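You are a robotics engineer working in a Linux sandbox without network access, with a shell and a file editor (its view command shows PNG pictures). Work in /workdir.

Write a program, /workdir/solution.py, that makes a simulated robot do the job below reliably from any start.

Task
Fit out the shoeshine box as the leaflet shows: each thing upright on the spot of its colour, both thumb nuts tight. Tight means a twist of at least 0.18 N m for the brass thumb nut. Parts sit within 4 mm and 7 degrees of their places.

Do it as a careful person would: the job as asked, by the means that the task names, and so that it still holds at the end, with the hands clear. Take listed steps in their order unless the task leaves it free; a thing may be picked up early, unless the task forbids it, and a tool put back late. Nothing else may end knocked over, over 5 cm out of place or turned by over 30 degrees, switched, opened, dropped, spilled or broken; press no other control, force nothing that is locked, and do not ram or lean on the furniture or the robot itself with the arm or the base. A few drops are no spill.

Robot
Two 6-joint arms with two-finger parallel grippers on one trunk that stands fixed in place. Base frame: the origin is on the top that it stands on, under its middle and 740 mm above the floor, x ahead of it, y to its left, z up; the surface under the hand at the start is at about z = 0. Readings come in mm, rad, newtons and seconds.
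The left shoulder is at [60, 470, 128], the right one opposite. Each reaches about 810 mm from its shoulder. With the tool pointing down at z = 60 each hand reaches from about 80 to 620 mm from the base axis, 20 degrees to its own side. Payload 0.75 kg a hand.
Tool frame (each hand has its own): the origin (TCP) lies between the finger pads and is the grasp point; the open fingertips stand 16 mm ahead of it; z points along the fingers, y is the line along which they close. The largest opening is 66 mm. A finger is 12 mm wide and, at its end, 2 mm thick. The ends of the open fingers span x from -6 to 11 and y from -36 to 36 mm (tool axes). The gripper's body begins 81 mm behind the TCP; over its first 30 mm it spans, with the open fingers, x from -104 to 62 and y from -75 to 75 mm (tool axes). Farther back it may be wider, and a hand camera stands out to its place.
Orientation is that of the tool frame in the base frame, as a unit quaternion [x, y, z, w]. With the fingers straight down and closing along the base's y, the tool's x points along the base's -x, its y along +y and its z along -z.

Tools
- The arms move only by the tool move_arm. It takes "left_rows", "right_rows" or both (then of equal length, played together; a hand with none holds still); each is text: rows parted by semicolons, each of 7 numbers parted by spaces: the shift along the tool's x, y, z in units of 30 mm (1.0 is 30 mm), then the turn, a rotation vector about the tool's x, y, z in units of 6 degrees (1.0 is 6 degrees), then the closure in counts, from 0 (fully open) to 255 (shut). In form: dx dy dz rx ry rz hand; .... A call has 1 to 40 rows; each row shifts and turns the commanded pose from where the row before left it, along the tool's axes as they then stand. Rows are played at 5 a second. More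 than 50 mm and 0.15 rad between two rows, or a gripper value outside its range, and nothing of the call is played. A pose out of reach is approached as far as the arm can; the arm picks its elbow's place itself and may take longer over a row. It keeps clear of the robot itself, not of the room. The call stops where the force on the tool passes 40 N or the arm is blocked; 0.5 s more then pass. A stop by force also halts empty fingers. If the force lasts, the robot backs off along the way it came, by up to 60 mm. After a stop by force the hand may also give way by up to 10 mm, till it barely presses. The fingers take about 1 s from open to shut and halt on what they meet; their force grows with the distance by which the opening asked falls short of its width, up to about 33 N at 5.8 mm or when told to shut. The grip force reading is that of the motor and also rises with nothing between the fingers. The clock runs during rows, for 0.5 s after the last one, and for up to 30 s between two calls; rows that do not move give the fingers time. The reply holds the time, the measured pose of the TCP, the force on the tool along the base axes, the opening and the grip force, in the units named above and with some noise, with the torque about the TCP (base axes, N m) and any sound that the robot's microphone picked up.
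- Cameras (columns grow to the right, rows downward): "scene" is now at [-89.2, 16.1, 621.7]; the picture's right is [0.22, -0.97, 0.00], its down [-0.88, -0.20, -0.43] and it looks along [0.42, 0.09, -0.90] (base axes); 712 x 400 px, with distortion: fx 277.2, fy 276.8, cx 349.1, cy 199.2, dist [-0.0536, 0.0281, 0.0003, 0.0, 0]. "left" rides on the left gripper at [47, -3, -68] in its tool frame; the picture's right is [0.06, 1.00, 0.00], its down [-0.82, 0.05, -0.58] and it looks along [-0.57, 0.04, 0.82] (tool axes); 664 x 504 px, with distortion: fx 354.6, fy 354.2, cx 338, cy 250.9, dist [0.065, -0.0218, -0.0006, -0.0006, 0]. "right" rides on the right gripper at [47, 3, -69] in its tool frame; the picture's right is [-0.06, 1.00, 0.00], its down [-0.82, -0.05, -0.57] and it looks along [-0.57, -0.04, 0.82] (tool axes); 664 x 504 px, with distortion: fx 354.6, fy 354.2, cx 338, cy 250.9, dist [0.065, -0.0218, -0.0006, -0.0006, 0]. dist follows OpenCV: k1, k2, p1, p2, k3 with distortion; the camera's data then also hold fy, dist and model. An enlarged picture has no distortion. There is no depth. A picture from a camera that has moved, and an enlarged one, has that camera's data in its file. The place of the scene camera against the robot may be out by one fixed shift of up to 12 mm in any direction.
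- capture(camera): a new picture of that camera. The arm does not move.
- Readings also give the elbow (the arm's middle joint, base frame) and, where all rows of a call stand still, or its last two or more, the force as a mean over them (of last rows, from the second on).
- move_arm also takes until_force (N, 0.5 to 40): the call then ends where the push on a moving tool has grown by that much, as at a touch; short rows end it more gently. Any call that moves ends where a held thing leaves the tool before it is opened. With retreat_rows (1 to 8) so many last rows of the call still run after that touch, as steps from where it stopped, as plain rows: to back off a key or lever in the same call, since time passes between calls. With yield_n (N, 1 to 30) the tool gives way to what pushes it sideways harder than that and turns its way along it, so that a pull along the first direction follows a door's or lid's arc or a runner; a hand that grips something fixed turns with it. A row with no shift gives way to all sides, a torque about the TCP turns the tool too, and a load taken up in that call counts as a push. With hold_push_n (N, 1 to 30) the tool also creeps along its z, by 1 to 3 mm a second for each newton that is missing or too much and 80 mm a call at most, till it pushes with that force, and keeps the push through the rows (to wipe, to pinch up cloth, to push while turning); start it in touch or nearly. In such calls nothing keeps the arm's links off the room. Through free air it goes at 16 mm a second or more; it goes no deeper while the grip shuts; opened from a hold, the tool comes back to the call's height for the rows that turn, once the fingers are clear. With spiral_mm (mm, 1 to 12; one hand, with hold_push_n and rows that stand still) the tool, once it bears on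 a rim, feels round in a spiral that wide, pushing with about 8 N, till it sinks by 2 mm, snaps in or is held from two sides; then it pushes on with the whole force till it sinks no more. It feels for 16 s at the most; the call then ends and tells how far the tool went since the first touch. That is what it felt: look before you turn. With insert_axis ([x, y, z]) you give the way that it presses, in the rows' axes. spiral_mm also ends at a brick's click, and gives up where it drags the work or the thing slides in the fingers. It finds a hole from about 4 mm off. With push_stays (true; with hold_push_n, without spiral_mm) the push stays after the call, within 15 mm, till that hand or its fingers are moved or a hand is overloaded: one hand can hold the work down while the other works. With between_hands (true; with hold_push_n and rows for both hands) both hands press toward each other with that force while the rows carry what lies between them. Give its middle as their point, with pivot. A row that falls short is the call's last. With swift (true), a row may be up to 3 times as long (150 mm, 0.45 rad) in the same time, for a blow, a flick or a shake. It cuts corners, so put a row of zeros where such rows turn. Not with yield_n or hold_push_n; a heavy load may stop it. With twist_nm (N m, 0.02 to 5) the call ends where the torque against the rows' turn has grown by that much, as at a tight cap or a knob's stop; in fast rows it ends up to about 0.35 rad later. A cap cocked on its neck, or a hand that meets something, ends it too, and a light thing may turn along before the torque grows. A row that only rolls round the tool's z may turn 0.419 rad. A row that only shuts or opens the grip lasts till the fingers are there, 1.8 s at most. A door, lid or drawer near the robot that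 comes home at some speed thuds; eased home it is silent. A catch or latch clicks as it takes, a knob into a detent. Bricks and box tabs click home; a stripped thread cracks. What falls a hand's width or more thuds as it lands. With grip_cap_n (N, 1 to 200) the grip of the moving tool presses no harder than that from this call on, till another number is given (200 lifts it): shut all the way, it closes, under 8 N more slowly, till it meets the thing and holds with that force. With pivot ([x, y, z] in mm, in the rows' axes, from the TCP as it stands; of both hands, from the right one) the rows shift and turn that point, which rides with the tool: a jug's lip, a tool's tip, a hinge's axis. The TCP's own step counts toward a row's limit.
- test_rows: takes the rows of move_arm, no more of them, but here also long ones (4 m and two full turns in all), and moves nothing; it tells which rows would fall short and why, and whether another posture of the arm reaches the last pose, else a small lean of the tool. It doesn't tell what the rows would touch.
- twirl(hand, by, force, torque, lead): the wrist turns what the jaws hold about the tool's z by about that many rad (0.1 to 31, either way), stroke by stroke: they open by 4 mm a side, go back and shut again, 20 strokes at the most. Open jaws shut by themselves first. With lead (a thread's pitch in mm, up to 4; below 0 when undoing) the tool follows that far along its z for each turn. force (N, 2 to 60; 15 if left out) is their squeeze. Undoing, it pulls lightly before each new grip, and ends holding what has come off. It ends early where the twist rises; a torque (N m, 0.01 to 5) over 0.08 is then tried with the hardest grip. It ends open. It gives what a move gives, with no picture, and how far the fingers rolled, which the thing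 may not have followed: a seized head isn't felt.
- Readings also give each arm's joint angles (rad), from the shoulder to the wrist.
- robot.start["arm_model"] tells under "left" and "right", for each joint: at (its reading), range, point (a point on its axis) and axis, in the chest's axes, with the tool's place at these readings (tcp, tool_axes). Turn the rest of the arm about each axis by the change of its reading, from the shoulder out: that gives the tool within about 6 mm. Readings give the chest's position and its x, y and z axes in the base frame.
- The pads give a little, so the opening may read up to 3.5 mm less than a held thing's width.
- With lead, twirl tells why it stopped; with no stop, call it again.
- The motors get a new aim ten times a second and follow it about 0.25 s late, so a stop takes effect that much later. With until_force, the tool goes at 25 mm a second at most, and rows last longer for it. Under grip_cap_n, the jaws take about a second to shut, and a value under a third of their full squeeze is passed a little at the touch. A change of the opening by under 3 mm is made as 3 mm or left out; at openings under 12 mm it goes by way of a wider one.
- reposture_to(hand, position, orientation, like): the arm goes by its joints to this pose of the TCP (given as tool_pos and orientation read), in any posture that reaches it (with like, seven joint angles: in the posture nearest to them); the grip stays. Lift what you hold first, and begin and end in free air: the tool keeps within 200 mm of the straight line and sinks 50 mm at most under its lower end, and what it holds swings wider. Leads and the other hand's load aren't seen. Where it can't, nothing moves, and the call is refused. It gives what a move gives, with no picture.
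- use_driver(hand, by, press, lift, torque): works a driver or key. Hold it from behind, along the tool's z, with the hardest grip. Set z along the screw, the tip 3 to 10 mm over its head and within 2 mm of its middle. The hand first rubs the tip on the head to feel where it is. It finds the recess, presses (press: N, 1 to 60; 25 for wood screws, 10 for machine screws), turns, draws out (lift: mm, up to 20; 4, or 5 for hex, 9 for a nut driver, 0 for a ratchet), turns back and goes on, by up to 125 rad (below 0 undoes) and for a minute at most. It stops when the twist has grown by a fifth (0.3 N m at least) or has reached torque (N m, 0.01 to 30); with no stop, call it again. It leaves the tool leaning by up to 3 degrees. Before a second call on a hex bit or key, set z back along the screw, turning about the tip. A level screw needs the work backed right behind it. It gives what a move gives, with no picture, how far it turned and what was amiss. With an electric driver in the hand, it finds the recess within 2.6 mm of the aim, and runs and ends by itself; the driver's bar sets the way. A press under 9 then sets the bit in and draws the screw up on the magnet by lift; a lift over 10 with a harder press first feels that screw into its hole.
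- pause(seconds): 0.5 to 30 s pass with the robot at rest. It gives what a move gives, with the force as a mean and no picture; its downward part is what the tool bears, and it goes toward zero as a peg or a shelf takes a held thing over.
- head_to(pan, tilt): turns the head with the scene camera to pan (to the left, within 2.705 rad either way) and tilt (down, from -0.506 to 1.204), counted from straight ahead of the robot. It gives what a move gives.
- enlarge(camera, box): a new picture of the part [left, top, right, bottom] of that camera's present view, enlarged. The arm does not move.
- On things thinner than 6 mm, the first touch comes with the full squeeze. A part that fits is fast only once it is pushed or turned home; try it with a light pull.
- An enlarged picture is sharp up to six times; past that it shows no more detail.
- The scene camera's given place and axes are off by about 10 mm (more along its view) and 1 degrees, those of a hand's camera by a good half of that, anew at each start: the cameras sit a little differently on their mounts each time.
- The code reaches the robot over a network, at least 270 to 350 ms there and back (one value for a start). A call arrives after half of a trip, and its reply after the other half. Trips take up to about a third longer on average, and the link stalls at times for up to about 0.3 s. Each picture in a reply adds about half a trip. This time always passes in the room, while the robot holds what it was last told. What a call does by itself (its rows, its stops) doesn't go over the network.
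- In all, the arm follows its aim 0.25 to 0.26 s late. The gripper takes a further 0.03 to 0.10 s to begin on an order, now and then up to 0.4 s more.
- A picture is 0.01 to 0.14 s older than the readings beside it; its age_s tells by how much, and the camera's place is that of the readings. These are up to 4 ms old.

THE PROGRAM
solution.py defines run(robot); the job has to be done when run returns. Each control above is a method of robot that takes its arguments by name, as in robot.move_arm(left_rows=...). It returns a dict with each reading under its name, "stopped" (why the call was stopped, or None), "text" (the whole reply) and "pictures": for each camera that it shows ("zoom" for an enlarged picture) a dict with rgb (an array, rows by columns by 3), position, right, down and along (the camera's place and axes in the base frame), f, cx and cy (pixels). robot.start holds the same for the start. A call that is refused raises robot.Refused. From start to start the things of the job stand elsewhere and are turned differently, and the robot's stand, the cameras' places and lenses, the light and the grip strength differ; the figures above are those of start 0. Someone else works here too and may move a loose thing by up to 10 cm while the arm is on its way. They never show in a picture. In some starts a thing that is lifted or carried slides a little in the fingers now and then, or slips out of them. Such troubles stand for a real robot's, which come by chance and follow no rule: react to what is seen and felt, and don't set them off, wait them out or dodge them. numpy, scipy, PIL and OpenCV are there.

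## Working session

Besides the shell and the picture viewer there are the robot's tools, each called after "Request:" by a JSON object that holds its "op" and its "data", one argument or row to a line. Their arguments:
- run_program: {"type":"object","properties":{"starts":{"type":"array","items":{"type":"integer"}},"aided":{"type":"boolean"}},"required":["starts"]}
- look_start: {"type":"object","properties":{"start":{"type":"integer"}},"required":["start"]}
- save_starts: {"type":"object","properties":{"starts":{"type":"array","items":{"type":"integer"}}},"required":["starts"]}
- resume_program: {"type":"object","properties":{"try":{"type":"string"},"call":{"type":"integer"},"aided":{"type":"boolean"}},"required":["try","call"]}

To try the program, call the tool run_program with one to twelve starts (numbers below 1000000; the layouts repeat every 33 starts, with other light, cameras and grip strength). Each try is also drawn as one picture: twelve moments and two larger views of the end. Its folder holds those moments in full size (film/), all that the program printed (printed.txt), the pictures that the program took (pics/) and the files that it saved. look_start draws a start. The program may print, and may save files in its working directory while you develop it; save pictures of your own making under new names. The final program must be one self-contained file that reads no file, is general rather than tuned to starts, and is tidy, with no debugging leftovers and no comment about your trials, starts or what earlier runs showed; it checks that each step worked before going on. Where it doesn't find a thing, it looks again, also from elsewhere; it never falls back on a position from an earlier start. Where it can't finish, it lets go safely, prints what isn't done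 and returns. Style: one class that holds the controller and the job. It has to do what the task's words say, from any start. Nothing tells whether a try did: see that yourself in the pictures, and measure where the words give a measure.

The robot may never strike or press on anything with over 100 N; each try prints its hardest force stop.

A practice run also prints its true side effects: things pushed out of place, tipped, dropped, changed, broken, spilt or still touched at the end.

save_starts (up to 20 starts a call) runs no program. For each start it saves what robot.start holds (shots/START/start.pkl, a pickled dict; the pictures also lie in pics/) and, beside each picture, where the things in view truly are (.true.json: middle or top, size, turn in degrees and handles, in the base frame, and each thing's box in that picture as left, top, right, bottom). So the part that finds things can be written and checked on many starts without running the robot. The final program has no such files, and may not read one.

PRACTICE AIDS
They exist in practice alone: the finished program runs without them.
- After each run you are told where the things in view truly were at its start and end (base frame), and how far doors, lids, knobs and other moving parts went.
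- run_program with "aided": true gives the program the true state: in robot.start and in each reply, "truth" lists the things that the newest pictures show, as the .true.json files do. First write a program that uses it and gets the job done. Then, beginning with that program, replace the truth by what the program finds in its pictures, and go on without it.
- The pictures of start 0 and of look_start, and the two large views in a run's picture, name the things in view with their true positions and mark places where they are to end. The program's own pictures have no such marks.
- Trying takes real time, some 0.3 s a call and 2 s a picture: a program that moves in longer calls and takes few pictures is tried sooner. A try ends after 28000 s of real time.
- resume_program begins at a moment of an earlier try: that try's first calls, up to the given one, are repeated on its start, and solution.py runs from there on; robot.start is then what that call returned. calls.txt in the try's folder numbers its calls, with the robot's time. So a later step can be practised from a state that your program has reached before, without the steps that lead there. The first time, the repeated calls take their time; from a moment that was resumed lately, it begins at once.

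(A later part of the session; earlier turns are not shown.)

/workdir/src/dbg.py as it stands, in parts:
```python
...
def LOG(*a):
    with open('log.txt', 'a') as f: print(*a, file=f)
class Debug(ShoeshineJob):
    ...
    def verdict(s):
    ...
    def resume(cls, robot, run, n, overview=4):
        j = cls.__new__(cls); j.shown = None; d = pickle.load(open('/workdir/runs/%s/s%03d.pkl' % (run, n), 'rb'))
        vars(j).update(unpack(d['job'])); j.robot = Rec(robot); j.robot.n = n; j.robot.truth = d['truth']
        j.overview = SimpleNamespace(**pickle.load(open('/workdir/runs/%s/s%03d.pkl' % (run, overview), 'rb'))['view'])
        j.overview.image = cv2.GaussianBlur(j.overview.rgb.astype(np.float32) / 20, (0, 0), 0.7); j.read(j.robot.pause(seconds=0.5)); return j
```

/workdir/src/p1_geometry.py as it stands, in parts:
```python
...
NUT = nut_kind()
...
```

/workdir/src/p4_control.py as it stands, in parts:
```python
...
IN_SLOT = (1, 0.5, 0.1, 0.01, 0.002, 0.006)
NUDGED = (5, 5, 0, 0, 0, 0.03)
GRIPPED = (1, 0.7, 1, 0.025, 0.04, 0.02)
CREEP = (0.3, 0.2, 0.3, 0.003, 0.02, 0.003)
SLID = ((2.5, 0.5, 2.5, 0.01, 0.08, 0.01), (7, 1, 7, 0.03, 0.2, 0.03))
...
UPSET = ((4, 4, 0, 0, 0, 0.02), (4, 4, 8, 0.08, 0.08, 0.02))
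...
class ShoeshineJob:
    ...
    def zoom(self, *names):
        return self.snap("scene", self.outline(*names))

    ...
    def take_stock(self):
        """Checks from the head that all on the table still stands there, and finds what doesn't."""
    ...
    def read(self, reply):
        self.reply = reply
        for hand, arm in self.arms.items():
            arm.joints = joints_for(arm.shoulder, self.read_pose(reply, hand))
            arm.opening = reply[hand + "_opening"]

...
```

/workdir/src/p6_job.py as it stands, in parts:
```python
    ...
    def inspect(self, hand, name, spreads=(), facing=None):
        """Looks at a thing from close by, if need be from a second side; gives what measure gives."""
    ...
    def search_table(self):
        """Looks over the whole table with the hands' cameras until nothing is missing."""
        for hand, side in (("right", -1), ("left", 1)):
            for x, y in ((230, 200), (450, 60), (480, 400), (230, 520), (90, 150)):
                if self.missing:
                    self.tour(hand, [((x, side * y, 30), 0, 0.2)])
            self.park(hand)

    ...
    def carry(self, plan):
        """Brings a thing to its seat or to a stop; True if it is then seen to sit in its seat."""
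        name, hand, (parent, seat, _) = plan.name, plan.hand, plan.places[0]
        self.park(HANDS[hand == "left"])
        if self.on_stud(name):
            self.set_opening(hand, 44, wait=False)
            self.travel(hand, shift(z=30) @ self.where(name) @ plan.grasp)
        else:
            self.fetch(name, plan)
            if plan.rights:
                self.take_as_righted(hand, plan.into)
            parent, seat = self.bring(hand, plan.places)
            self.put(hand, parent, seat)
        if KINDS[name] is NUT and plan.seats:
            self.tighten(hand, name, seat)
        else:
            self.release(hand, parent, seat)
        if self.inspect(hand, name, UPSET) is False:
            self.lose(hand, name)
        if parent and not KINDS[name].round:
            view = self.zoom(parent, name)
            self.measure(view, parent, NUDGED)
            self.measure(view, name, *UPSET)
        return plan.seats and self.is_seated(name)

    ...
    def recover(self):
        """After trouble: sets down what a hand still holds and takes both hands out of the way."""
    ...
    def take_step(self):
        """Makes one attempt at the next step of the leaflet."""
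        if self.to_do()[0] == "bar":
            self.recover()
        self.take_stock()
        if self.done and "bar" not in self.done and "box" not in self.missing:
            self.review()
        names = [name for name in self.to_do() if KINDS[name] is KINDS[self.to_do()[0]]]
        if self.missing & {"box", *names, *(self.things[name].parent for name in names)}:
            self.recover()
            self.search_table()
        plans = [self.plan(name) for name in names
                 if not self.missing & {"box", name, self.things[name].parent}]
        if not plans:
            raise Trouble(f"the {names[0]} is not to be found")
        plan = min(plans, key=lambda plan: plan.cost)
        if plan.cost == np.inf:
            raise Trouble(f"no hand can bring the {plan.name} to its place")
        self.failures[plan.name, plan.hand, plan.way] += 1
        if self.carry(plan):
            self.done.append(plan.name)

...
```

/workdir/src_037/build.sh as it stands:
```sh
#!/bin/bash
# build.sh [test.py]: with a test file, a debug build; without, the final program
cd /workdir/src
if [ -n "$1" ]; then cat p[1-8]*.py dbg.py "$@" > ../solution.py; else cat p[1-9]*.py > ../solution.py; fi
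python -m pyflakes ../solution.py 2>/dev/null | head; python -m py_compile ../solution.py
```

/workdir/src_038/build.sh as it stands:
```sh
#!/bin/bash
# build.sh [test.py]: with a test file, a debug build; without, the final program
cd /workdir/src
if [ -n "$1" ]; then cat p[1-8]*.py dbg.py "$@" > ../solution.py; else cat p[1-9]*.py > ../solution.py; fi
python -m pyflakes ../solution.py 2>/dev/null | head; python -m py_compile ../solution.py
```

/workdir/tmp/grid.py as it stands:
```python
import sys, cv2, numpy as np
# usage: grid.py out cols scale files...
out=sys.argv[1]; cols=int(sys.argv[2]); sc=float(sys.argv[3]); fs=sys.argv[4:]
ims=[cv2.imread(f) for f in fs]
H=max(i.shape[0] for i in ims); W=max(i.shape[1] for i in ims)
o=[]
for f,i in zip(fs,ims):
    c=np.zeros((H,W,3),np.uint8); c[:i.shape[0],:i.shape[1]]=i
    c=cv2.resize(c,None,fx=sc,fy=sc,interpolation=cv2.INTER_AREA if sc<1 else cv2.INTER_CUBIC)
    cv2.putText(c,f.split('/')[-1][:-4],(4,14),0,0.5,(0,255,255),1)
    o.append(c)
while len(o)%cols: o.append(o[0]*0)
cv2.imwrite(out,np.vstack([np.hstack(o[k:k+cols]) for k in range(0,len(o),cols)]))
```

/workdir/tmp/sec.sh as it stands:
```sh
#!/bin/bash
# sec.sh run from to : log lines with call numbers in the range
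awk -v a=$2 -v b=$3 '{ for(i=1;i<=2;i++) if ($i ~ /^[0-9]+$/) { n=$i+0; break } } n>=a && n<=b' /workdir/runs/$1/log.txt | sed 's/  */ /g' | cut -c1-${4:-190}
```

```bash
cd /workdir; for s in 2 28 4; do echo "--- $s"; grep -E "PLAN|TROUBLE|FALLEN|DONE|STOPOVER|MISPL|NOT FOUND|STOP " runs/040_start$s/log.txt | sed 's/  */ /g' | cut -c1-130; done; for s in 26 27 5; do echo "--- $s"; sed -n '/DROPPED/,$p' runs/040_start$s/log.txt | sed 's/  */ /g' | cut -c1-170 | head -24; done
```

```text
--- 2
== 38 t89 PLAN brush right cost 2.4 direct True grasp [1.5 5.5 67.7 | 103.3 -134.6 11.4]
TROUBLE 55 DROPPED brush
 FALLEN brush 1 [391.0 -284.3 -0.0 | 0.0 0.0 -136.4]
== 65 t135 PLAN brush right cost 4.8 direct False grasp [-12.3 0.0 20.5 | 178.0 -0.0 26.9]
STOPOVER brush [171.0 -37.9 0.0 | 0.0 0.0 -40.0]
== 98 t215 PLAN brush right cost 3.6 direct RIGHTS grasp [1.9 0.0 19.5 | -0.0 -151.4 -0.0]
STOPOVER brush [330.7 -140.4 -0.1 | -0.0 -0.0 -30.1]
== 126 t280 PLAN brush left cost 1.8 direct True grasp [-2.9 1.7 69.7 | 36.7 137.0 -13.0]
DONE brush [-1.0 -0.1 -0.1 | -0.0 -0.1 75.3]
== 159 t355 PLAN white bottle right cost 1.8 direct True grasp [-1.4 0.8 72.0 | 39.2 146.3 -10.2]
TROUBLE 179 DROPPED white bottle
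 FALLEN white bottle 1 [311.0 -398.0 0.0 | -0.1 -0.0 -125.3]
== 195 t413 PLAN white bottle right cost 3.0 direct RIGHTS grasp [17.1 -0.0 29.8 | -170.6 0.0 57.5]
STOPOVER white bottle [350.1 -140.6 -0.0 | 0.4 -0.1 -45.0]
== 224 t489 PLAN white bottle right cost 2.0 direct True grasp [-3.2 -0.9 71.7 | -18.4 140.0 6.5]
MISPLACED white bottle [2.1 -1.3 0.0 | -0.1 -0.1 119.8]
== 260 t566 PLAN white bottle left cost 0.3 direct True grasp [-0.0 -1.9 71.0 | 122.2 122.2 -10.4]
DONE white bottle [-0.2 -0.4 -0.0 | 0.0 0.0 119.9]
== 299 t653 PLAN blue bottle left cost 1.6 direct True grasp [0.0 1.6 72.0 | 110.9 110.9 -28.9]
TROUBLE 321 DROPPED blue bottle
 FALLEN blue bottle 1 [-12.5 -174.5 -0.0 | 0.1 -0.0 129.4]
== 332 t719 PLAN blue bottle right cost 3.3 direct RIGHTS grasp [-10.1 0.0 26.5 | -0.0 -151.4 -0.0]
STOPOVER blue bottle [350.2 -140.5 0.1 | 0.1 0.0 149.8]
== 361 t803 PLAN blue bottle right cost 1.4 direct False grasp [-0.5 -1.8 71.0 | 137.8 105.7 -11.7]
STOPOVER blue bottle [130.6 -1.1 0.2 | -0.1 -0.4 -180.0]
== 392 t865 PLAN blue bottle left cost 0.1 direct True grasp [-2.5 2.5 69.8 | -166.3 68.9 0.0]
DONE blue bottle [-1.6 -1.3 -0.1 | -0.1 -0.1 -105.0]
== 429 t952 PLAN green jar right cost 1.3 direct True grasp [4.9 2.8 56.7 | 43.4 -162.0 4.8]
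TROUBLE 448 DROPPED green jar
 FALLEN green jar 1 [179.2 -391.0 0.0 | 0.0 0.0 -144.2]
== 461 t1007 PLAN green jar right cost 4.4 direct False grasp [-16.3 0.0 30.5 | 178.0 -0.0 26.9]
STOPOVER green jar [110.3 -221.4 -2.1 | -1.6 -7.9 -175.5]
== 490 t1074 PLAN green jar right cost 2.4 direct RIGHTS grasp [-4.7 -0.0 31.6 | -162.5 0.0 77.5]
STOPOVER green jar [149.7 -201.2 0.1 | -0.1 -0.0 -90.1]
== 519 t1139 PLAN green jar right cost 0.6 direct True grasp [-1.6 0.9 58.0 | -170.9 45.8 14.6]
DONE green jar [2.0 1.0 -0.4 | 1.7 0.4 -90.0]
--- 28
== 45 t98 PLAN brush left cost 1.3 direct True grasp [0.0 1.6 70.0 | 110.9 110.9 -28.9]
TROUBLE 62 DROPPED brush
 FALLEN brush 1 [82.2 -70.3 0.0 | 0.0 -0.0 88.0]
== 73 t155 PLAN brush right cost 4.8 direct False grasp [-5.5 0.0 22.6 | 0.0 162.8 0.0]
STOPOVER brush [110.8 -119.8 -0.1 | 0.0 -0.1 44.1]
== 101 t222 PLAN brush left cost 3.0 direct RIGHTS grasp [11.1 -0.0 22.8 | -170.6 0.0 57.5]
STOPOVER brush [112.7 140.1 -0.1 | -0.0 -0.1 0.3]
== 133 t316 PLAN brush left cost 0.6 direct True grasp [0.1 -0.1 69.8 | 81.3 140.8 -14.0]
DONE brush [0.0 -0.9 -0.1 | -0.0 -0.1 75.0]
== 171 t398 PLAN white bottle right cost 1.3 direct True grasp [-0.4 -1.6 72.0 | -94.3 122.9 24.6]
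TROUBLE 190 DROPPED white bottle
 FALLEN white bottle 1 [300.6 -198.9 -0.0 | -0.0 -0.0 -136.5]
== 204 t452 PLAN white bottle right cost 4.2 direct False grasp [13.5 0.0 29.6 | -178.0 0.0 26.9]
STOPOVER white bottle [114.9 66.3 -0.1 | -0.0 -0.1 -39.7]
== 231 t521 PLAN white bottle right cost 2.4 direct RIGHTS grasp [3.1 -0.0 29.8 | -170.6 0.0 57.5]
STOPOVER white bottle [111.0 -178.2 0.1 | 0.2 0.2 -15.0]
== 262 t600 PLAN white bottle left cost 1.9 direct True grasp [-0.9 3.2 71.7 | 88.9 115.8 -31.4]
DONE white bottle [-0.5 -0.5 -0.1 | 0.0 -0.1 165.4]
== 301 t697 PLAN blue bottle right cost 1.3 direct False grasp [3.5 0.9 69.8 | -23.5 178.5 0.0]
TROUBLE 322 DROPPED blue bottle
 FALLEN blue bottle 1 [246.4 -361.7 -0.0 | -0.1 -0.0 -165.8]
== 332 t751 PLAN blue bottle right cost 4.5 direct False grasp [-24.3 0.0 27.5 | 178.0 -0.0 26.9]
STOPOVER blue bottle [109.3 -180.1 0.1 | 0.0 -0.1 0.5]
== 360 t816 PLAN blue bottle right cost 2.5 direct RIGHTS grasp [9.0 0.0 25.2 | -0.0 -141.0 -0.0]
STOPOVER blue bottle [112.3 -118.6 0.1 | 0.4 -0.2 179.7]
== 389 t880 PLAN blue bottle left cost 0.9 direct True grasp [-0.0 0.1 71.8 | -132.2 101.4 22.7]
DONE blue bottle [-0.8 -0.5 -0.1 | -0.1 0.0 60.0]
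== 428 t980 PLAN green jar right cost 0.4 direct True grasp [2.5 2.5 56.8 | -68.9 166.3 0.0]
TROUBLE 447 DROPPED green jar
== 457 t1034 PLAN green jar right cost 0.5 direct True grasp [5.5 1.5 56.7 | 21.9 -166.1 2.4]
DONE green jar [1.3 -0.5 -0.2 | 0.1 0.3 -120.0]
--- 4
== 42 t97 PLAN brush right cost 1.3 direct True grasp [1.6 0.9 69.0 | -44.1 164.7 3.8]
TROUBLE 60 DROPPED brush
== 72 t140 PLAN brush right cost 1.6 direct False grasp [3.1 1.8 67.8 | -46.6 173.9 0.0]
STOPOVER brush [211.2 -80.2 -0.0 | 0.1 0.3 45.1]
== 101 t205 PLAN brush left cost 0.5 direct True grasp [-0.0 -0.1 69.8 | 132.2 101.4 -22.7]
DONE brush [-0.1 0.4 -0.2 | -0.1 -0.1 120.0]
== 138 t295 PLAN white bottle right cost 1.1 direct True grasp [-1.4 -0.8 72.0 | -39.2 146.3 10.2]
TROUBLE 158 DROPPED white bottle
== 172 t356 PLAN white bottle right cost 1.9 direct True grasp [-1.7 -2.9 71.7 | -72.1 124.9 25.5]
DONE white bottle [0.0 -1.2 0.1 | 0.1 -0.1 74.9]
== 207 t435 PLAN blue bottle right cost 1.6 direct False grasp [3.1 1.8 69.8 | -46.6 173.9 0.0]
TROUBLE 225 DROPPED blue bottle
 FALLEN blue bottle 1 [261.3 -297.7 -0.0 | -0.1 -0.0 -169.6]
== 234 t486 PLAN blue bottle right cost 3.1 direct RIGHTS grasp [17.1 -0.0 29.8 | -170.6 0.0 57.5]
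STOPOVER blue bottle [249.2 -179.8 0.0 | 0.1 -0.3 150.0]
== 264 t563 PLAN blue bottle right cost 1.7 direct False grasp [-0.5 -1.8 71.0 | 137.8 105.7 -11.7]
STOPOVER blue bottle [110.7 -58.7 0.0 | -0.4 0.3 -149.9]
== 292 t617 PLAN blue bottle left cost 0.5 direct True grasp [-5.7 0.0 69.7 | 178.9 -0.0 19.8]
DONE blue bottle [-0.8 -0.8 -0.1 | 0.1 0.1 180.0]
== 328 t702 PLAN green jar right cost 0.6 direct True grasp [0.0 1.9 58.0 | -122.2 122.2 10.4]
TROUBLE 346 DROPPED green jar
== 359 t758 PLAN green jar right cost 0.9 direct True grasp [0.0 0.1 58.8 | -99.6 129.9 17.1]
DONE green jar [-0.2 0.2 -0.1 | 0.0 0.1 -0.1]
--- 26
TROUBLE 64 DROPPED brush
RECOVER 64
 65 opening 6.0 -> 6.1 force 0.1
 67 opening 66.0 -> 66.1 force 0.0
 70 scene seeks brush/0: 0.51@440,-124 0.31@244,-376
 guesses | 0.35 n96 s1.3 // 0.18 n96 s0.5 [-
 72 scene seeks brush/1: 0.64@452,-128 0.55@440,-96 0.55@468,-532 0.54@384,-168 0.51@452,-300
 guesses 1.32 | 0.67 n59 s2.1 [1 // 0.45 n71 s3.0 [0 // 0.43 n32 s1.4 [1 // 0.41 n23 s4.9 [9
 77 scene sees brush: True 0.69 n58 s2.1 [13.7 -0.2 -0.0 | 0.0 -0.0 0.7] OFF 1.4 -0.2 -10.7
 FALLEN brush 1 [465.6 -129.7 -0.0 | -0.0 -0.0 -5.3]
== 77 t161 PLAN brush right cost 5.3 direct False grasp [-5.5 0.0 22.6 | 0.0 162.8 0.0]
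 79 right sees brush: False 0.52 n52 s0.5 // 0.53 n52 s0.7 [-0.3 -0.0 0.3 | 0.0 -0.1 0.2] OFF 1.4 -0.2 -10.7
 81 right sees brush: False 0.41 n50 s0.9 // 0.58 n53 s5.7 [-0.5 7.4 0.3 | 0.0 -0.1 9.9] OFF 1.4 -0.2 -10.7
 82 right seeks brush/0: 0.39@432,-140
 guesses | 0.32 n76 s2.2 [-
 82 right seeks brush/1: 0.64@444,-156 0.64@452,-92 0.61@412,-112 0.55@468,-124 0.54@412,-156
 guesses | 0.33 n67 s4.4 [7 // 0.25 n56 s1.4 [4 // 0.56 n75 s4.9 [- // 0.60 n52 s1.6 [- // 0.25 n79 s3.3 [-
 NOT FOUND brush 0.33 n67 s4.4 [7.2 18.1 -0.1 | -0.0 0.0 -22.6] // 0.25 n56 s1.4 [4.6 -3.9 0.1 | -0.0 -0.0 9.2] // 0.56 n75 s4.9 [-21.1 -3.4 -0.2 | 0.0 -0.0 14.7] // 0.60
TROUBLE 82 the brush is not where it was
RECOVER 82
 85 scene seeks brush/0: 0.50@440,-124 0.31@244,-376
 guesses | 0.32 n95 s1.4 // 0.16 n96 s0.9 [-
 87 scene seeks brush/1: 0.64@452,-128 0.54@440,-96 0.54@468,-532 0.54@384,-168 0.53@452,-300
 guesses 1.34 | 0.69 n58 s2.1 [1 // 0.46 n71 s3.0 [0 // 0.35 n32 s1.4 [1 // 0.44 n19 s4.8 [7
--- 27
TROUBLE 71 DROPPED brush
RECOVER 71
 72 opening 6.0 -> 6.0 force 0.0
 74 opening 66.0 -> 65.4 force 0.0
 77 scene seeks brush/0: 0.52@176,-356 0.38@160,-392 0.37@64,-272
 guesses | 0.42 n89 s1.6 [- // 0.34 n82 s1.1 [- // 0.18 n77 s1.0 [2
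 80 scene seeks brush/1: 0.96@180,-424 0.87@196,-372 0.76@212,-392 0.71@160,-388 0.69@176,-456
 guesses 1.65 | 0.70 n63 s1.9 [- // 0.31 n81 s2.2 [1
 82 scene sees brush: True 0.70 n63 s1.9 [-4.8 3.6 0.5 | 0.0 -0.2 2.5] OFF 9.2 -16.3 -25.7
 FALLEN brush 1 [184.4 -419.5 0.0 | -0.1 -0.1 -96.5]
RECOVER 82
RECOVER 83
RECOVER 84
RECOVER 85
RECOVER 86
RECOVER 87
RECOVER 88
RECOVER 89
RECOVER 90
RECOVER 90
VERDICT t164 long div 290.1/32!!, short div 1 226.8/58!!, short div 2 236.7/58!!, brush 350.7(333.8 -106.3 -17.0)!!, white 184.3(145.7 112.3 -12.0)!!, blue 319.3(280.0 -1
--- 5
TROUBLE 59 DROPPED brush
RECOVER 59
 60 opening 6.0 -> 6.1 force 0.0
 62 opening 66.0 -> 65.9 force 0.1
 65 scene seeks brush/0: 0.57@252,-412 0.38@120,-328 0.37@216,-392 0.36@168,-228
 guesses | 0.23 n105 s0.8 // 0.19 n111 s1.5 [ // 0.16 n107 s2.1 [ // 0.18 n111 s0.8 [
 69 scene seeks brush/1: 0.99@260,-440 0.91@280,-440 0.77@228,-420 0.75@304,-472 0.74@292,-412
 guesses 1.87 | 0.89 n101 s1.3 // 0.50 n81 s2.4 [9
 71 scene sees brush: True 0.89 n101 s1.3 OFF 0.5 -0.4 0.3
 FALLEN brush 1 [254.6 -435.6 -0.0 | -0.0 0.0 166.6]
== 71 t143 PLAN brush right cost 4.4 direct False grasp [4.4 0.0 20.8 | -180.0 0.0 0.0]
 73 right sees brush: True 0.90 n73 s2.3 [-0.8 -0.2 -0.8 | -0.1 0.0 -0.3] // 0.91 n73 s2.3 [-0.9 -0.2 -0.8 | -0.1 0.0 -0.4] OFF 1.6 -0.7 0.2
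 74 opening 30.0 -> 30.0 force 0.0
 76 right sees brush: True 0.83 n95 s0.5 // 0.85 n95 s0.5 [0.1 -0.1 -0.2 | 0.0 0.0 -0.0] OFF 1.6 -0.5 0.2
 77 align 0.8/0.8(3)
 83 lower True 0.8/40.3(3) 0.9/27.8(3) 0.8/16.0(3) 0.5/6.4(4) 0.6/2.2(3) 0.3/1.3(2) 0.3/-0.3(3) f [0.4, 0.3, 3.1]
 84 opening 0.0 -> 18.1 force 33.6
 86 right sees brush: True 0.87 n135 s1.9 [0.0 0.5 0.9 | 0.3 -0.6 1.6] // 0.85 n134 s1.5 [0.2 0.5 0.8 | 0.3 0.2 1.6] // 0.85 n135 s1.0 [0.1 0.5 0.9 | 0.2 -0.6 1.6] OFF 1.
 in hand [8.5 -0.0 2.7 | 0.9 0.6 178.5] opening 18.1
 89 right sees brush: True 0.77 n134 s1.1 // 0.76 n134 s0.4 [0.2 0.0 0.3 | -0.0 -0.6 -0.2] // 0.77 n134 s0.2 [0.2 0.0 0.3 | -0.0 -0.5 -0.2] OFF 2.8 2.4 0.2
 in hand [8.4 -0.0 2.5 | 1.4 0.7 178.7] opening 18.1
 90 align 1.9/-0.8(2)
 92 lower True 1.9/7.2(2) 1.5/4.0(1) 0.9/1.0(2) f [0.1, -1.2, 2.0]
 93 right sees brush: True 0.79 n133 s0.5 // 0.74 n133 s0.1 [-0.0 0.0 -0.1 | -0.0 0.1 -0.1] // 0.77 n134 s0.1 [-0.0 0.0 -0.1 | -0.0 0.1 -0.1] OFF 2.6 2.3 0.5
```

```bash
cd /workdir; for s in 26 27 5; do ls runs/040_start$s/v*.jpg | tail -n +18 | head -22 | xargs -n1 basename | tr '\n' ' '; echo; done; ls runs/040_start27/film
```

```text
v021_scene.jpg v023_right.jpg v025_right.jpg v027_right.jpg v029_right.jpg v031_right.jpg v033_right.jpg v036_left.jpg v038_left.jpg v040_left.jpg v042_left.jpg v044_left.jpg v046_scene.jpg v047_scene.jpg v049_right.jpg v052_right.jpg v061_right.jpg v069_scene.jpg v070_scene.jpg v071_scene.jpg v072_scene.jpg v073_scene.jpg 
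v021_scene.jpg v022_scene.jpg v023_scene.jpg v024_scene.jpg v025_scene.jpg v026_scene.jpg v027_scene.jpg v029_right.jpg v031_right.jpg v033_right.jpg v035_right.jpg v037_right.jpg v040_left.jpg v042_left.jpg v044_left.jpg v046_left.jpg v048_left.jpg v050_left.jpg v052_scene.jpg v053_scene.jpg v055_right.jpg v058_right.jpg 
v023_right.jpg v025_right.jpg v027_right.jpg v029_right.jpg v031_right.jpg v034_left.jpg v036_left.jpg v038_left.jpg v040_scene.jpg v041_scene.jpg v043_right.jpg v046_right.jpg v056_right.jpg v064_scene.jpg v065_scene.jpg v066_scene.jpg v067_scene.jpg v068_scene.jpg v069_scene.jpg v070_scene.jpg v071_scene.jpg v073_right.jpg 
00_0s.png
01_13s.png
02_37s.png
03_58s.png
04_78s.png
05_101s.png
06_117s.png
07_141s.png
08_164s.png
09_178s.png
10_190s.png
11_197s.png
```

```bash
cd /workdir; ls runs/040_start5/v*.jpg | tail -16 | xargs -n1 basename | tr '\n' ' '; tmp/sec.sh 040_start5 93 110 150 | head -20; python tmp/grid.py tmp/a.png 3 0.5 runs/040_start26/v073_scene.jpg runs/040_start26/v079_right.jpg runs/040_start27/v081_scene.jpg runs/040_start27/film/11_197s.png $(ls runs/040_start5/v*scene.jpg | tail -1) runs/040_start26/film/11*
```

```text
v073_right.jpg v076_right.jpg v086_right.jpg v089_right.jpg v093_right.jpg v099_right.jpg v100_scene.jpg v102_scene.jpg v103_scene.jpg v104_scene.jpg v105_scene.jpg v106_scene.jpg v107_scene.jpg v108_scene.jpg v109_scene.jpg v110_scene.jpg  93 right sees brush: True 0.79 n133 s0.5 // 0.74 n133 s0.1 [-0.0 0.0 -0.1 | -0.0 0.1 -0.1] // 0.77 n134 s0.1 [-0.0 0.0 -0.1 | -0.0 0.1 -0.1] OFF 2.6 
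 in hand [8.4 -0.0 2.6 | 1.4 0.7 178.8] opening 18.1
 95 align 1.8/-1.8(1) 1.0/-0.9(1)
 95 lower True 1.0/0.8(1) f [-1.0, -5.1, 0.8]
 96 opening 26.0 -> 25.8 force 0.0
 99 right sees brush: True 0.78 n77 s9.3 [0.9 -2.5 -0.1 | 0.1 0.0 8.3] // 0.80 n76 s6.5 [-0.3 -2.9 -1.2 | 0.1 -0.2 8.9] // 0.84 n81 s5.7 [-2.3 -0.8 -2
STOPOVER brush [230.5 40.5 -2.9 | 6.2 -12.6 -123.3]
RECOVER 100
 103 scene sees brush: True 0.86 n113 s5.4 [3.0 2.5 0.5 | -1.8 -0.3 0.2] // 0.85 n113 s1.4 [3.0 2.9 0.2 | -0.1 -0.4 -0.1] OFF 3.9 0.9 -2.4
RECOVER 103
RECOVER 104
RECOVER 105
RECOVER 106
RECOVER 107
RECOVER 108
RECOVER 109
RECOVER 109
VERDICT t228 long div 410.4/2!!, short div 1 387.6/88!!, short div 2 378.1/88!!, brush 106.4(65.1 80.0 -26.0)!!, white 185.2(-184.8 3.5 -12.0)!!, blue
```

View /workdir/tmp/a.png

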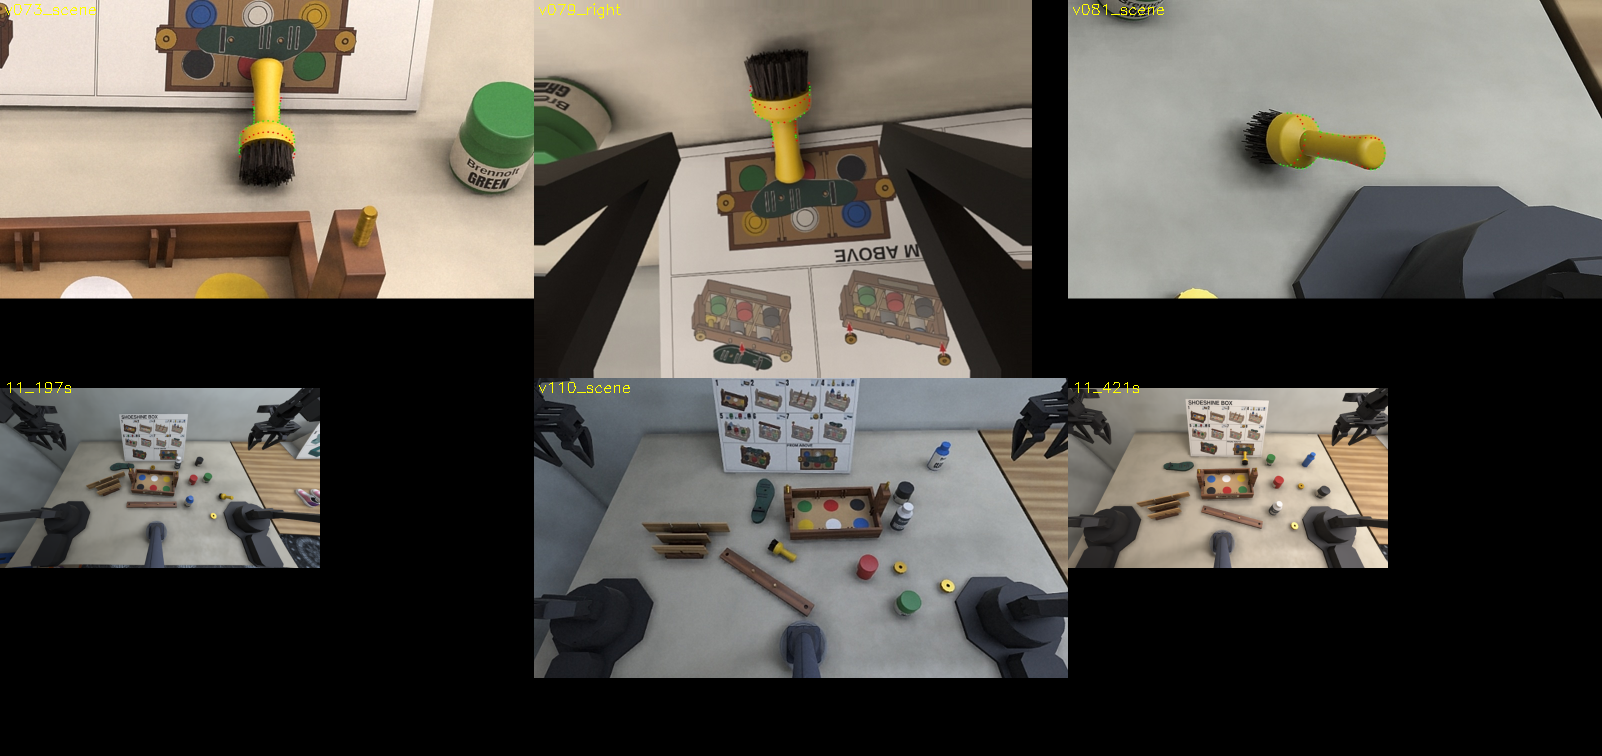

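```bash
cd /workdir/src && python - <<'EOF'
def sub(path, pairs):
    s = open(path).read()
    for a, b in pairs:
        assert s.count(a) == 1, (path, a, s.count(a))
        s = s.replace(a, b)
    open(path, 'w').write(s)
sub('p4_control.py', [
("NUDGED = (5, 5, 0, 0, 0, 0.03)\n", "NUDGED = (5, 5, 0, 0, 0, 0.03)\nROLLED = (5, 8, 0, 0, 0, 0.15)\n"),
])
sub('p6_job.py', [
("""        if self.inspect(hand, name, UPSET) is False:
""", """        spreads = UPSET if parent else [NUDGED, ROLLED] if self.kinds[name].righted else [NUDGED]
        if self.inspect(hand, name, spreads) is False:
"""),
("""        if plan.cost == np.inf:
""", """        if plan.cost == np.inf:
            if self.things[plan.name].parent is None:
                self.missing.add(plan.name)
"""),
])
EOF
cat > t12.py <<'EOF'
CASES = {1: ('038_start24', 634, 'nut 1'), 2: ('039_start2', 152, 'nut 2'), 3: ('039_start4', 145, 'nut 1')}
def run(robot):
    run_, n, name = CASES[int(open('/workdir/tmp/case').read())]
    j = Debug.resume(robot, run_, n)
    j.missing.add(name)
    if run_.startswith('038'): j.run(); j.verdict(); return
    j.missing |= {'brush', 'blue bottle', 'white bottle'}; j.handled |= {'white bottle'}
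    for k in range(8):
        try:
            j.take_stock()
            if name in j.missing: j.search_table()
            if j.kinds[name] is NUT: break
            plan = j.plan(name); j.failures[plan.name, plan.hand, plan.way] += 1; j.carry(plan)
        except Trouble as t:
            LOG('TROUBLE', t); j.recover()
    j.recover(); j.zoom(name); j.verdict()
EOF
./build.sh t12.py; echo 1 > ../tmp/case
```

```text
(no output)
```

Request:
{"op": "resume_program", "data": {
  "try": "038_start24",
  "call": 634,
  "aided": true
}}

```text
start 24: the program ran to its end; ended at 2495 s after 374 calls; force stops 0; side effects: none; picture: runs/041_start24/film.png
truly, at the start (base frame, mm): shoeshine box middle [318.0, 30.0, 74.0], turned -91.0 degrees; long divider middle [322.0, 335.0, 34.0], turned -87.0 degrees; short divider middle [252.0, 331.0, 34.0], turned -87.0 degrees; short divider middle [287.0, 333.0, 34.0], turned -87.0 degrees; blue cleaner bottle middle [385.0, -312.0, 48.0], turned 34.0 degrees; white whitener bottle middle [269.0, -350.0, 48.0], turned -175.0 degrees; yellow dauber brush middle [205.0, -313.0, 39.0], turned 58.0 degrees; black cream jar middle [135.0, -142.0, 28.0], turned 90.0 degrees; red cream jar middle [457.0, -31.0, 28.0], turned 42.0 degrees; green cream jar middle [262.0, -182.0, 28.0], turned 1.0 degrees; bridge bar middle [136.0, 70.0, 12.0], turned -110.0 degrees; green footrest middle [442.0, 297.0, 11.0], turned -117.0 degrees; brass thumb nut middle [544.0, -200.0, 8.0], turned -140.0 degrees; brass thumb nut middle [424.0, -202.0, 8.0], turned -125.0 degrees; leaflet middle [624.0, 87.0, 133.0], turned -91.0 degrees; wooden divider holder middle [287.0, 333.0, 13.0], turned -87.0 degrees
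truly, at the end (base frame, mm): shoeshine box middle [317.0, 28.0, 74.0], turned -91.0 degrees; long divider middle [317.0, 28.0, 33.0], turned -91.0 degrees; short divider middle [318.0, 67.0, 33.0], turned -1.0 degrees; short divider middle [316.0, -11.0, 33.0], turned -1.0 degrees; blue cleaner bottle middle [353.0, 108.0, 59.0], turned 49.0 degrees; white whitener bottle middle [353.0, 28.0, 59.0], turned -147.0 degrees; yellow dauber brush middle [352.0, -51.0, 50.0], turned 41.0 degrees; black cream jar middle [284.0, 108.0, 39.0], turned -105.0 degrees; red cream jar middle [282.0, 29.0, 39.0], turned -1.0 degrees; green cream jar middle [281.0, -49.0, 39.0], turned 120.0 degrees; bridge bar middle [318.0, 28.0, 133.0], turned -91.0 degrees; green footrest middle [317.0, 28.0, 145.0], turned -91.0 degrees; brass thumb nut middle [319.0, 154.0, 142.0], turned -42.0 degrees; brass thumb nut middle [315.0, -98.0, 142.0], turned 137.0 degrees; wooden divider holder middle [270.0, 335.0, 13.0], turned -85.0 degrees
The box is fitted out.
```

```bash
cd /workdir; grep -E "PLAN|TROUBLE|FALLEN|DONE|STOPOVER|MISPL|NOT FOUND|STOP |guesses|VERDICT" runs/041_start24/log.txt | sed 's/  */ /g' | cut -c1-150 | grep -v "twist"; echo 2 > tmp/case
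```

```text
 guesses 1.79 | 0.83 n70 s0.3 
 guesses | 0.53 n87 s3.1 [- // 0.44 n80 s2.6 [7 // 0.44 n87 s2.8 [- // 0.54 n79 s2.9 [6 // 0.58 n65 s1.9 [1
 guesses 1.91 | 0.94 n77 s0.6 
 FALLEN nut 1 2 [157.5 49.3 0.0 | -0.0 0.0 0.0]
== 672 t1657 PLAN nut 2 right cost 2.0 direct False grasp [-1.4 -0.4 21.0 | -22.2 168.9 1.9]
STOPOVER nut 2 [128.9 -20.2 0.0 | -0.0 0.0 105.1]
== 699 t1728 PLAN nut 2 left cost 0.7 direct True grasp [-0.3 -0.1 19.8 | 178.5 23.5 -0.0]
780 move_arm STOP stopped in row 39 (left hand): the torque grew by the amount asked; the commanded pose is now the measured one stopped in row 39 (le
DONE nut 2 [0.2 -0.1 0.6 | 0.2 -0.1 -150.0]
== 817 t2014 PLAN nut 1 left cost 3.3 direct RIGHTS grasp [-2.3 -8.7 15.7 | -119.6 -91.8 -42.3]
STOPOVER nut 1 [111.5 -61.4 -0.1 | -0.1 -0.0 -130.1]
== 840 t2077 PLAN nut 1 right cost 3.4 direct RIGHTS grasp [9.0 0.0 20.2 | -0.0 -141.0 -0.0]
STOPOVER nut 1 [108.3 -61.9 0.0 | 0.0 0.0 150.2]
== 870 t2159 PLAN nut 1 right cost 0.7 direct True grasp [-0.3 -0.1 19.8 | 173.9 46.6 -0.0]
954 move_arm STOP stopped in row 3 (right hand): the torque grew by the amount asked; the commanded pose is now the measured one stopped in row 3 (rig
DONE nut 1 [0.1 0.2 0.6 | 0.1 0.2 -75.0]
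== 972 t2403 PLAN footrest left cost 0.9 direct True grasp [-12.1 0.0 20.0 | 0.0 170.3 0.0]
DONE footrest [0.6 0.5 0.4 | 0.1 -0.0 0.2]
VERDICT t2494 long div 1.0/0, short div 1 1.0/0, short div 2 1.0/0, brush 1.8(-0.6 1.4 -1.0), white 1.5(-0.6 1.0 -1.0), blue 1.9(-1.6 -0.4 -1.0), gree
```

Request:
{"op": "resume_program", "data": {
  "try": "039_start2",
  "call": 152,
  "aided": true
}}

```text
start 2: the program ran to its end; ended at 675 s after 197 calls; force stops 0; side effects: shine cleaner on the floor; picture: runs/042_start2/film.png
truly, at the start (base frame, mm): shoeshine box middle [385.0, 55.0, 74.0], turned -80.0 degrees; long divider middle [314.0, 349.0, 34.0], turned -74.0 degrees; short divider middle [247.0, 330.0, 34.0], turned -74.0 degrees; short divider middle [281.0, 339.0, 34.0], turned -74.0 degrees; blue cleaner bottle middle [122.0, -158.0, 48.0], turned -90.0 degrees; white whitener bottle middle [356.0, -337.0, 48.0], turned 99.0 degrees; yellow dauber brush middle [461.0, -219.0, 39.0], turned 177.0 degrees; black cream jar middle [234.0, -260.0, 28.0], turned -53.0 degrees; red cream jar middle [431.0, -359.0, 28.0], turned 109.0 degrees; green cream jar middle [184.0, -385.0, 28.0], turned -28.0 degrees; bridge bar middle [207.0, 52.0, 12.0], turned -77.0 degrees; green footrest middle [439.0, 355.0, 11.0], turned -118.0 degrees; brass thumb nut middle [112.0, -77.0, 8.0], turned -154.0 degrees; brass thumb nut middle [251.0, -153.0, 8.0], turned -119.0 degrees; leaflet middle [636.0, -8.0, 133.0], turned -90.0 degrees; wooden divider holder middle [281.0, 339.0, 13.0], turned -74.0 degrees
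truly, at the end (base frame, mm): shoeshine box middle [385.0, 55.0, 74.0], turned -80.0 degrees; long divider middle [333.0, 359.0, 16.0], turned -74.0 degrees; short divider middle [244.0, 330.0, 34.0], turned -74.0 degrees; short divider middle [278.0, 339.0, 34.0], turned -74.0 degrees; blue cleaner bottle middle [-251.0, -121.0, -720.0], turned -90.0 degrees; white whitener bottle middle [353.0, -343.0, 48.0], turned 98.0 degrees; yellow dauber brush middle [397.0, -264.0, 15.0], turned 118.0 degrees; black cream jar middle [234.0, -260.0, 28.0], turned -53.0 degrees; red cream jar middle [431.0, -359.0, 28.0], turned 109.0 degrees; green cream jar middle [184.0, -385.0, 28.0], turned -28.0 degrees; bridge bar middle [207.0, 52.0, 12.0], turned -77.0 degrees; green footrest middle [439.0, 355.0, 11.0], turned -118.0 degrees; brass thumb nut middle [112.0, 120.0, 8.0], turned 127.0 degrees; brass thumb nut middle [273.0, -198.0, 8.0], turned -125.0 degrees; wooden divider holder middle [278.0, 339.0, 13.0], turned -74.0 degrees
```

```bash
cd /workdir; grep -E "PLAN|TROUBLE|FALLEN|DONE|STOPOVER|MISPL|NOT FOUND|STOP |guesses" runs/042_start2/log.txt | sed 's/  */ /g' | cut -c1-150 | grep -v "twist" | grep -v "NOT FOUND blue" | grep -v "guesses |" | head -30; echo 3 > tmp/case; python tmp/grid.py tmp/a.png 2 0.6 $(ls runs/042_start2/v*.jpg | tail -2)
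```

```text
 guesses 1.90 | 0.91 n66 s1.5 [7 // 0.50 n57 s1.2 [-
 FALLEN brush 1 [384.2 -274.4 0.0 | 0.0 0.0 -144.4]
 guesses 1.46 | 0.85 n108 s1.9 [ // 0.12 n51 s1.7 [8 // 0.09 n72 s2.9 [1
 guesses 1.92 | 0.98 n62 s1.1 
 guesses 1.48 | 0.81 n64 s1.1 
 guesses 1.55 | 0.87 n69 s0.7 
 FALLEN nut 2 2 [110.0 -30.7 0.0 | -0.0 0.0 -0.0]
== 194 t344 PLAN nut 2 right cost 2.7 direct RIGHTS grasp [8.7 2.3 15.7 | 18.4 -140.0 6.5]
STOPOVER nut 2 [171.4 -101.2 -0.0 | 0.1 0.0 -176.5]
== 228 t437 PLAN nut 2 right cost 2.6 direct RIGHTS grasp [5.3 -0.0 23.6 | -162.5 0.0 77.5]
242 move_arm STOP stopped in row 1 (right hand): the held thing left the tool; the commanded pose is now the measured one stopped in row 1 (right hand
TROUBLE 243 the right arm stopped on its way: stopped in row 1 (right hand): the held thing left the tool; the commanded pose is now the measured one
TROUBLE the right arm stopped on its way: stopped in row 1 (right hand): the held thing left the tool; the commanded pose is now the measured one
 guesses 1.89 1.71 1.85 1.63 | 0.95 n68 s3.4 [6 // 0.77 n76 s3.3 [- // 0.94 n68 s2.4 [2 // 0.72 n74 s2.1 [-
 FALLEN nut 2 1 [165.7 -104.9 0.0 | -0.0 0.0 177.0]
== 272 t488 PLAN nut 2 right cost 3.9 direct False grasp [3.6 0.0 22.8 | 0.0 180.0 0.0]
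STOPOVER nut 2 [110.6 59.1 0.0 | 0.0 -0.0 -0.1]
== 308 t572 PLAN nut 2 left cost 2.6 direct RIGHTS grasp [5.3 -0.0 23.6 | -162.5 0.0 77.5]
STOPOVER nut 2 [109.8 121.4 0.1 | -0.0 0.0 105.2]
```

Request:
{"op": "resume_program", "data": {
  "try": "039_start4",
  "call": 145,
  "aided": true
}}

```text
start 4: the program ran to its end; ended at 491 s after 109 calls; force stops 0; side effects: none; picture: runs/043_start4/film.png
truly, at the start (base frame, mm): shoeshine box middle [337.0, 71.0, 74.0], turned -90.0 degrees; long divider middle [275.0, 374.0, 34.0], turned -90.0 degrees; short divider middle [205.0, 374.0, 34.0], turned -90.0 degrees; short divider middle [240.0, 374.0, 34.0], turned -90.0 degrees; blue cleaner bottle middle [335.0, -284.0, 48.0], turned -179.0 degrees; white whitener bottle middle [568.0, -121.0, 48.0], turned 87.0 degrees; yellow dauber brush middle [303.0, -357.0, 39.0], turned 116.0 degrees; black cream jar middle [166.0, -162.0, 28.0], turned -26.0 degrees; red cream jar middle [394.0, -180.0, 28.0], turned -56.0 degrees; green cream jar middle [309.0, -109.0, 28.0], turned 79.0 degrees; bridge bar middle [188.0, 109.0, 12.0], turned 96.0 degrees; green footrest middle [397.0, 320.0, 11.0], turned -150.0 degrees; brass thumb nut middle [479.0, 88.0, 8.0], turned -56.0 degrees; brass thumb nut middle [151.0, -66.0, 8.0], turned -16.0 degrees; wooden divider holder middle [240.0, 374.0, 13.0], turned -90.0 degrees; leaflet middle [628.0, 154.0, 133.0], turned -89.0 degrees
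truly, at the end (base frame, mm): shoeshine box middle [337.0, 71.0, 74.0], turned -90.0 degrees; long divider middle [272.0, 375.0, 34.0], turned -89.0 degrees; short divider middle [200.0, 374.0, 34.0], turned -89.0 degrees; short divider middle [251.0, 376.0, 35.0], turned -89.0 degrees; blue cleaner bottle middle [261.0, -313.0, 20.0], turned 110.0 degrees; white whitener bottle middle [559.0, -130.0, 48.0], turned 88.0 degrees; yellow dauber brush middle [332.0, -418.0, 15.0], turned -6.0 degrees; black cream jar middle [166.0, -162.0, 28.0], turned -26.0 degrees; red cream jar middle [394.0, -180.0, 28.0], turned -56.0 degrees; green cream jar middle [309.0, -109.0, 28.0], turned 79.0 degrees; bridge bar middle [188.0, 109.0, 12.0], turned 96.0 degrees; green footrest middle [397.0, 320.0, 11.0], turned -150.0 degrees; brass thumb nut middle [114.0, 100.0, 8.0], turned -157.0 degrees; brass thumb nut middle [151.0, -66.0, 8.0], turned -16.0 degrees; wooden divider holder middle [235.0, 374.0, 13.0], turned -89.0 degrees
```

```bash
cd /workdir; grep -E "PLAN|TROUBLE|FALLEN|DONE|STOPOVER|MISPL|NOT FOUND|STOP |guesses" runs/043_start4/log.txt | sed 's/  */ /g' | cut -c1-150 | grep -v "twist" | grep -v "guesses |" | head -30;  python tmp/grid.py tmp/a.png 2 0.6 $(ls runs/042_start2/v*.jpg | tail -2) $(ls runs/043_start4/v*.jpg | tail -2)
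```

```text
 NOT FOUND blue bottle 0.59 n161 s1.6 [3.6 5.9 -0.3 | -0.0 -0.1 2.5] // 0.16 n178 s1.4 [-7.4 -0.4 -0.0 | -0.0 -0.0 4.9] // 0.21 n172 s2.6 [9.1 1.9 -0.
 guesses 1.89 | 0.96 n79 s2.1 [-
 FALLEN brush 1 [339.9 -428.6 -0.0 | 0.0 0.0 -54.1]
 guesses 1.62 | 0.92 n147 s1.2 // 0.14 n171 s2.5 [ // 0.33 n151 s3.8 [
 guesses 1.78 1.50 1.80 | 0.66 n86 s4.1 [- // 0.98 n73 s4.1 [1 // 0.66 n87 s2.0 [- // 0.96 n74 s2.2 [1
 FALLEN nut 1 1 [457.4 78.0 -0.0 | 0.0 0.0 -130.5]
 NOT FOUND blue bottle 0.59 n161 s1.7 [3.6 6.1 -0.3 | -0.0 -0.1 2.5] // 0.20 n179 s0.9 [-4.0 1.6 -0.0 | 0.0 -0.0 2.6] // 0.14 n182 s1.2 [-6.2 -0.4 -0.
== 182 t315 PLAN nut 1 left cost 5.0 direct False grasp [-3.6 0.0 22.8 | -180.0 0.0 0.0]
STOPOVER nut 1 [110.0 180.6 -0.0 | 0.0 0.0 -176.7]
 NOT FOUND blue bottle 0.56 n161 s1.7 [4.0 6.0 -0.3 | -0.0 -0.1 2.5] // 0.15 n174 s2.0 [10.2 -3.9 0.0 | 0.0 0.0 -5.2] // 0.13 n180 s1.3 [-6.4 -0.3 -0.
== 216 t403 PLAN nut 1 left cost 2.8 direct RIGHTS grasp [5.3 -0.0 23.6 | -162.5 0.0 77.5]
STOPOVER nut 1 [109.6 99.7 0.1 | -0.0 0.1 135.0]
 NOT FOUND blue bottle 0.52 n163 s1.7 [4.4 5.9 -0.2 | -0.0 -0.1 2.4] // 0.15 n176 s2.4 [0.0 9.1 0.0 | -0.0 -0.0 -15.1] // 0.11 n179 s1.4 [-6.7 -0.5 -0
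```

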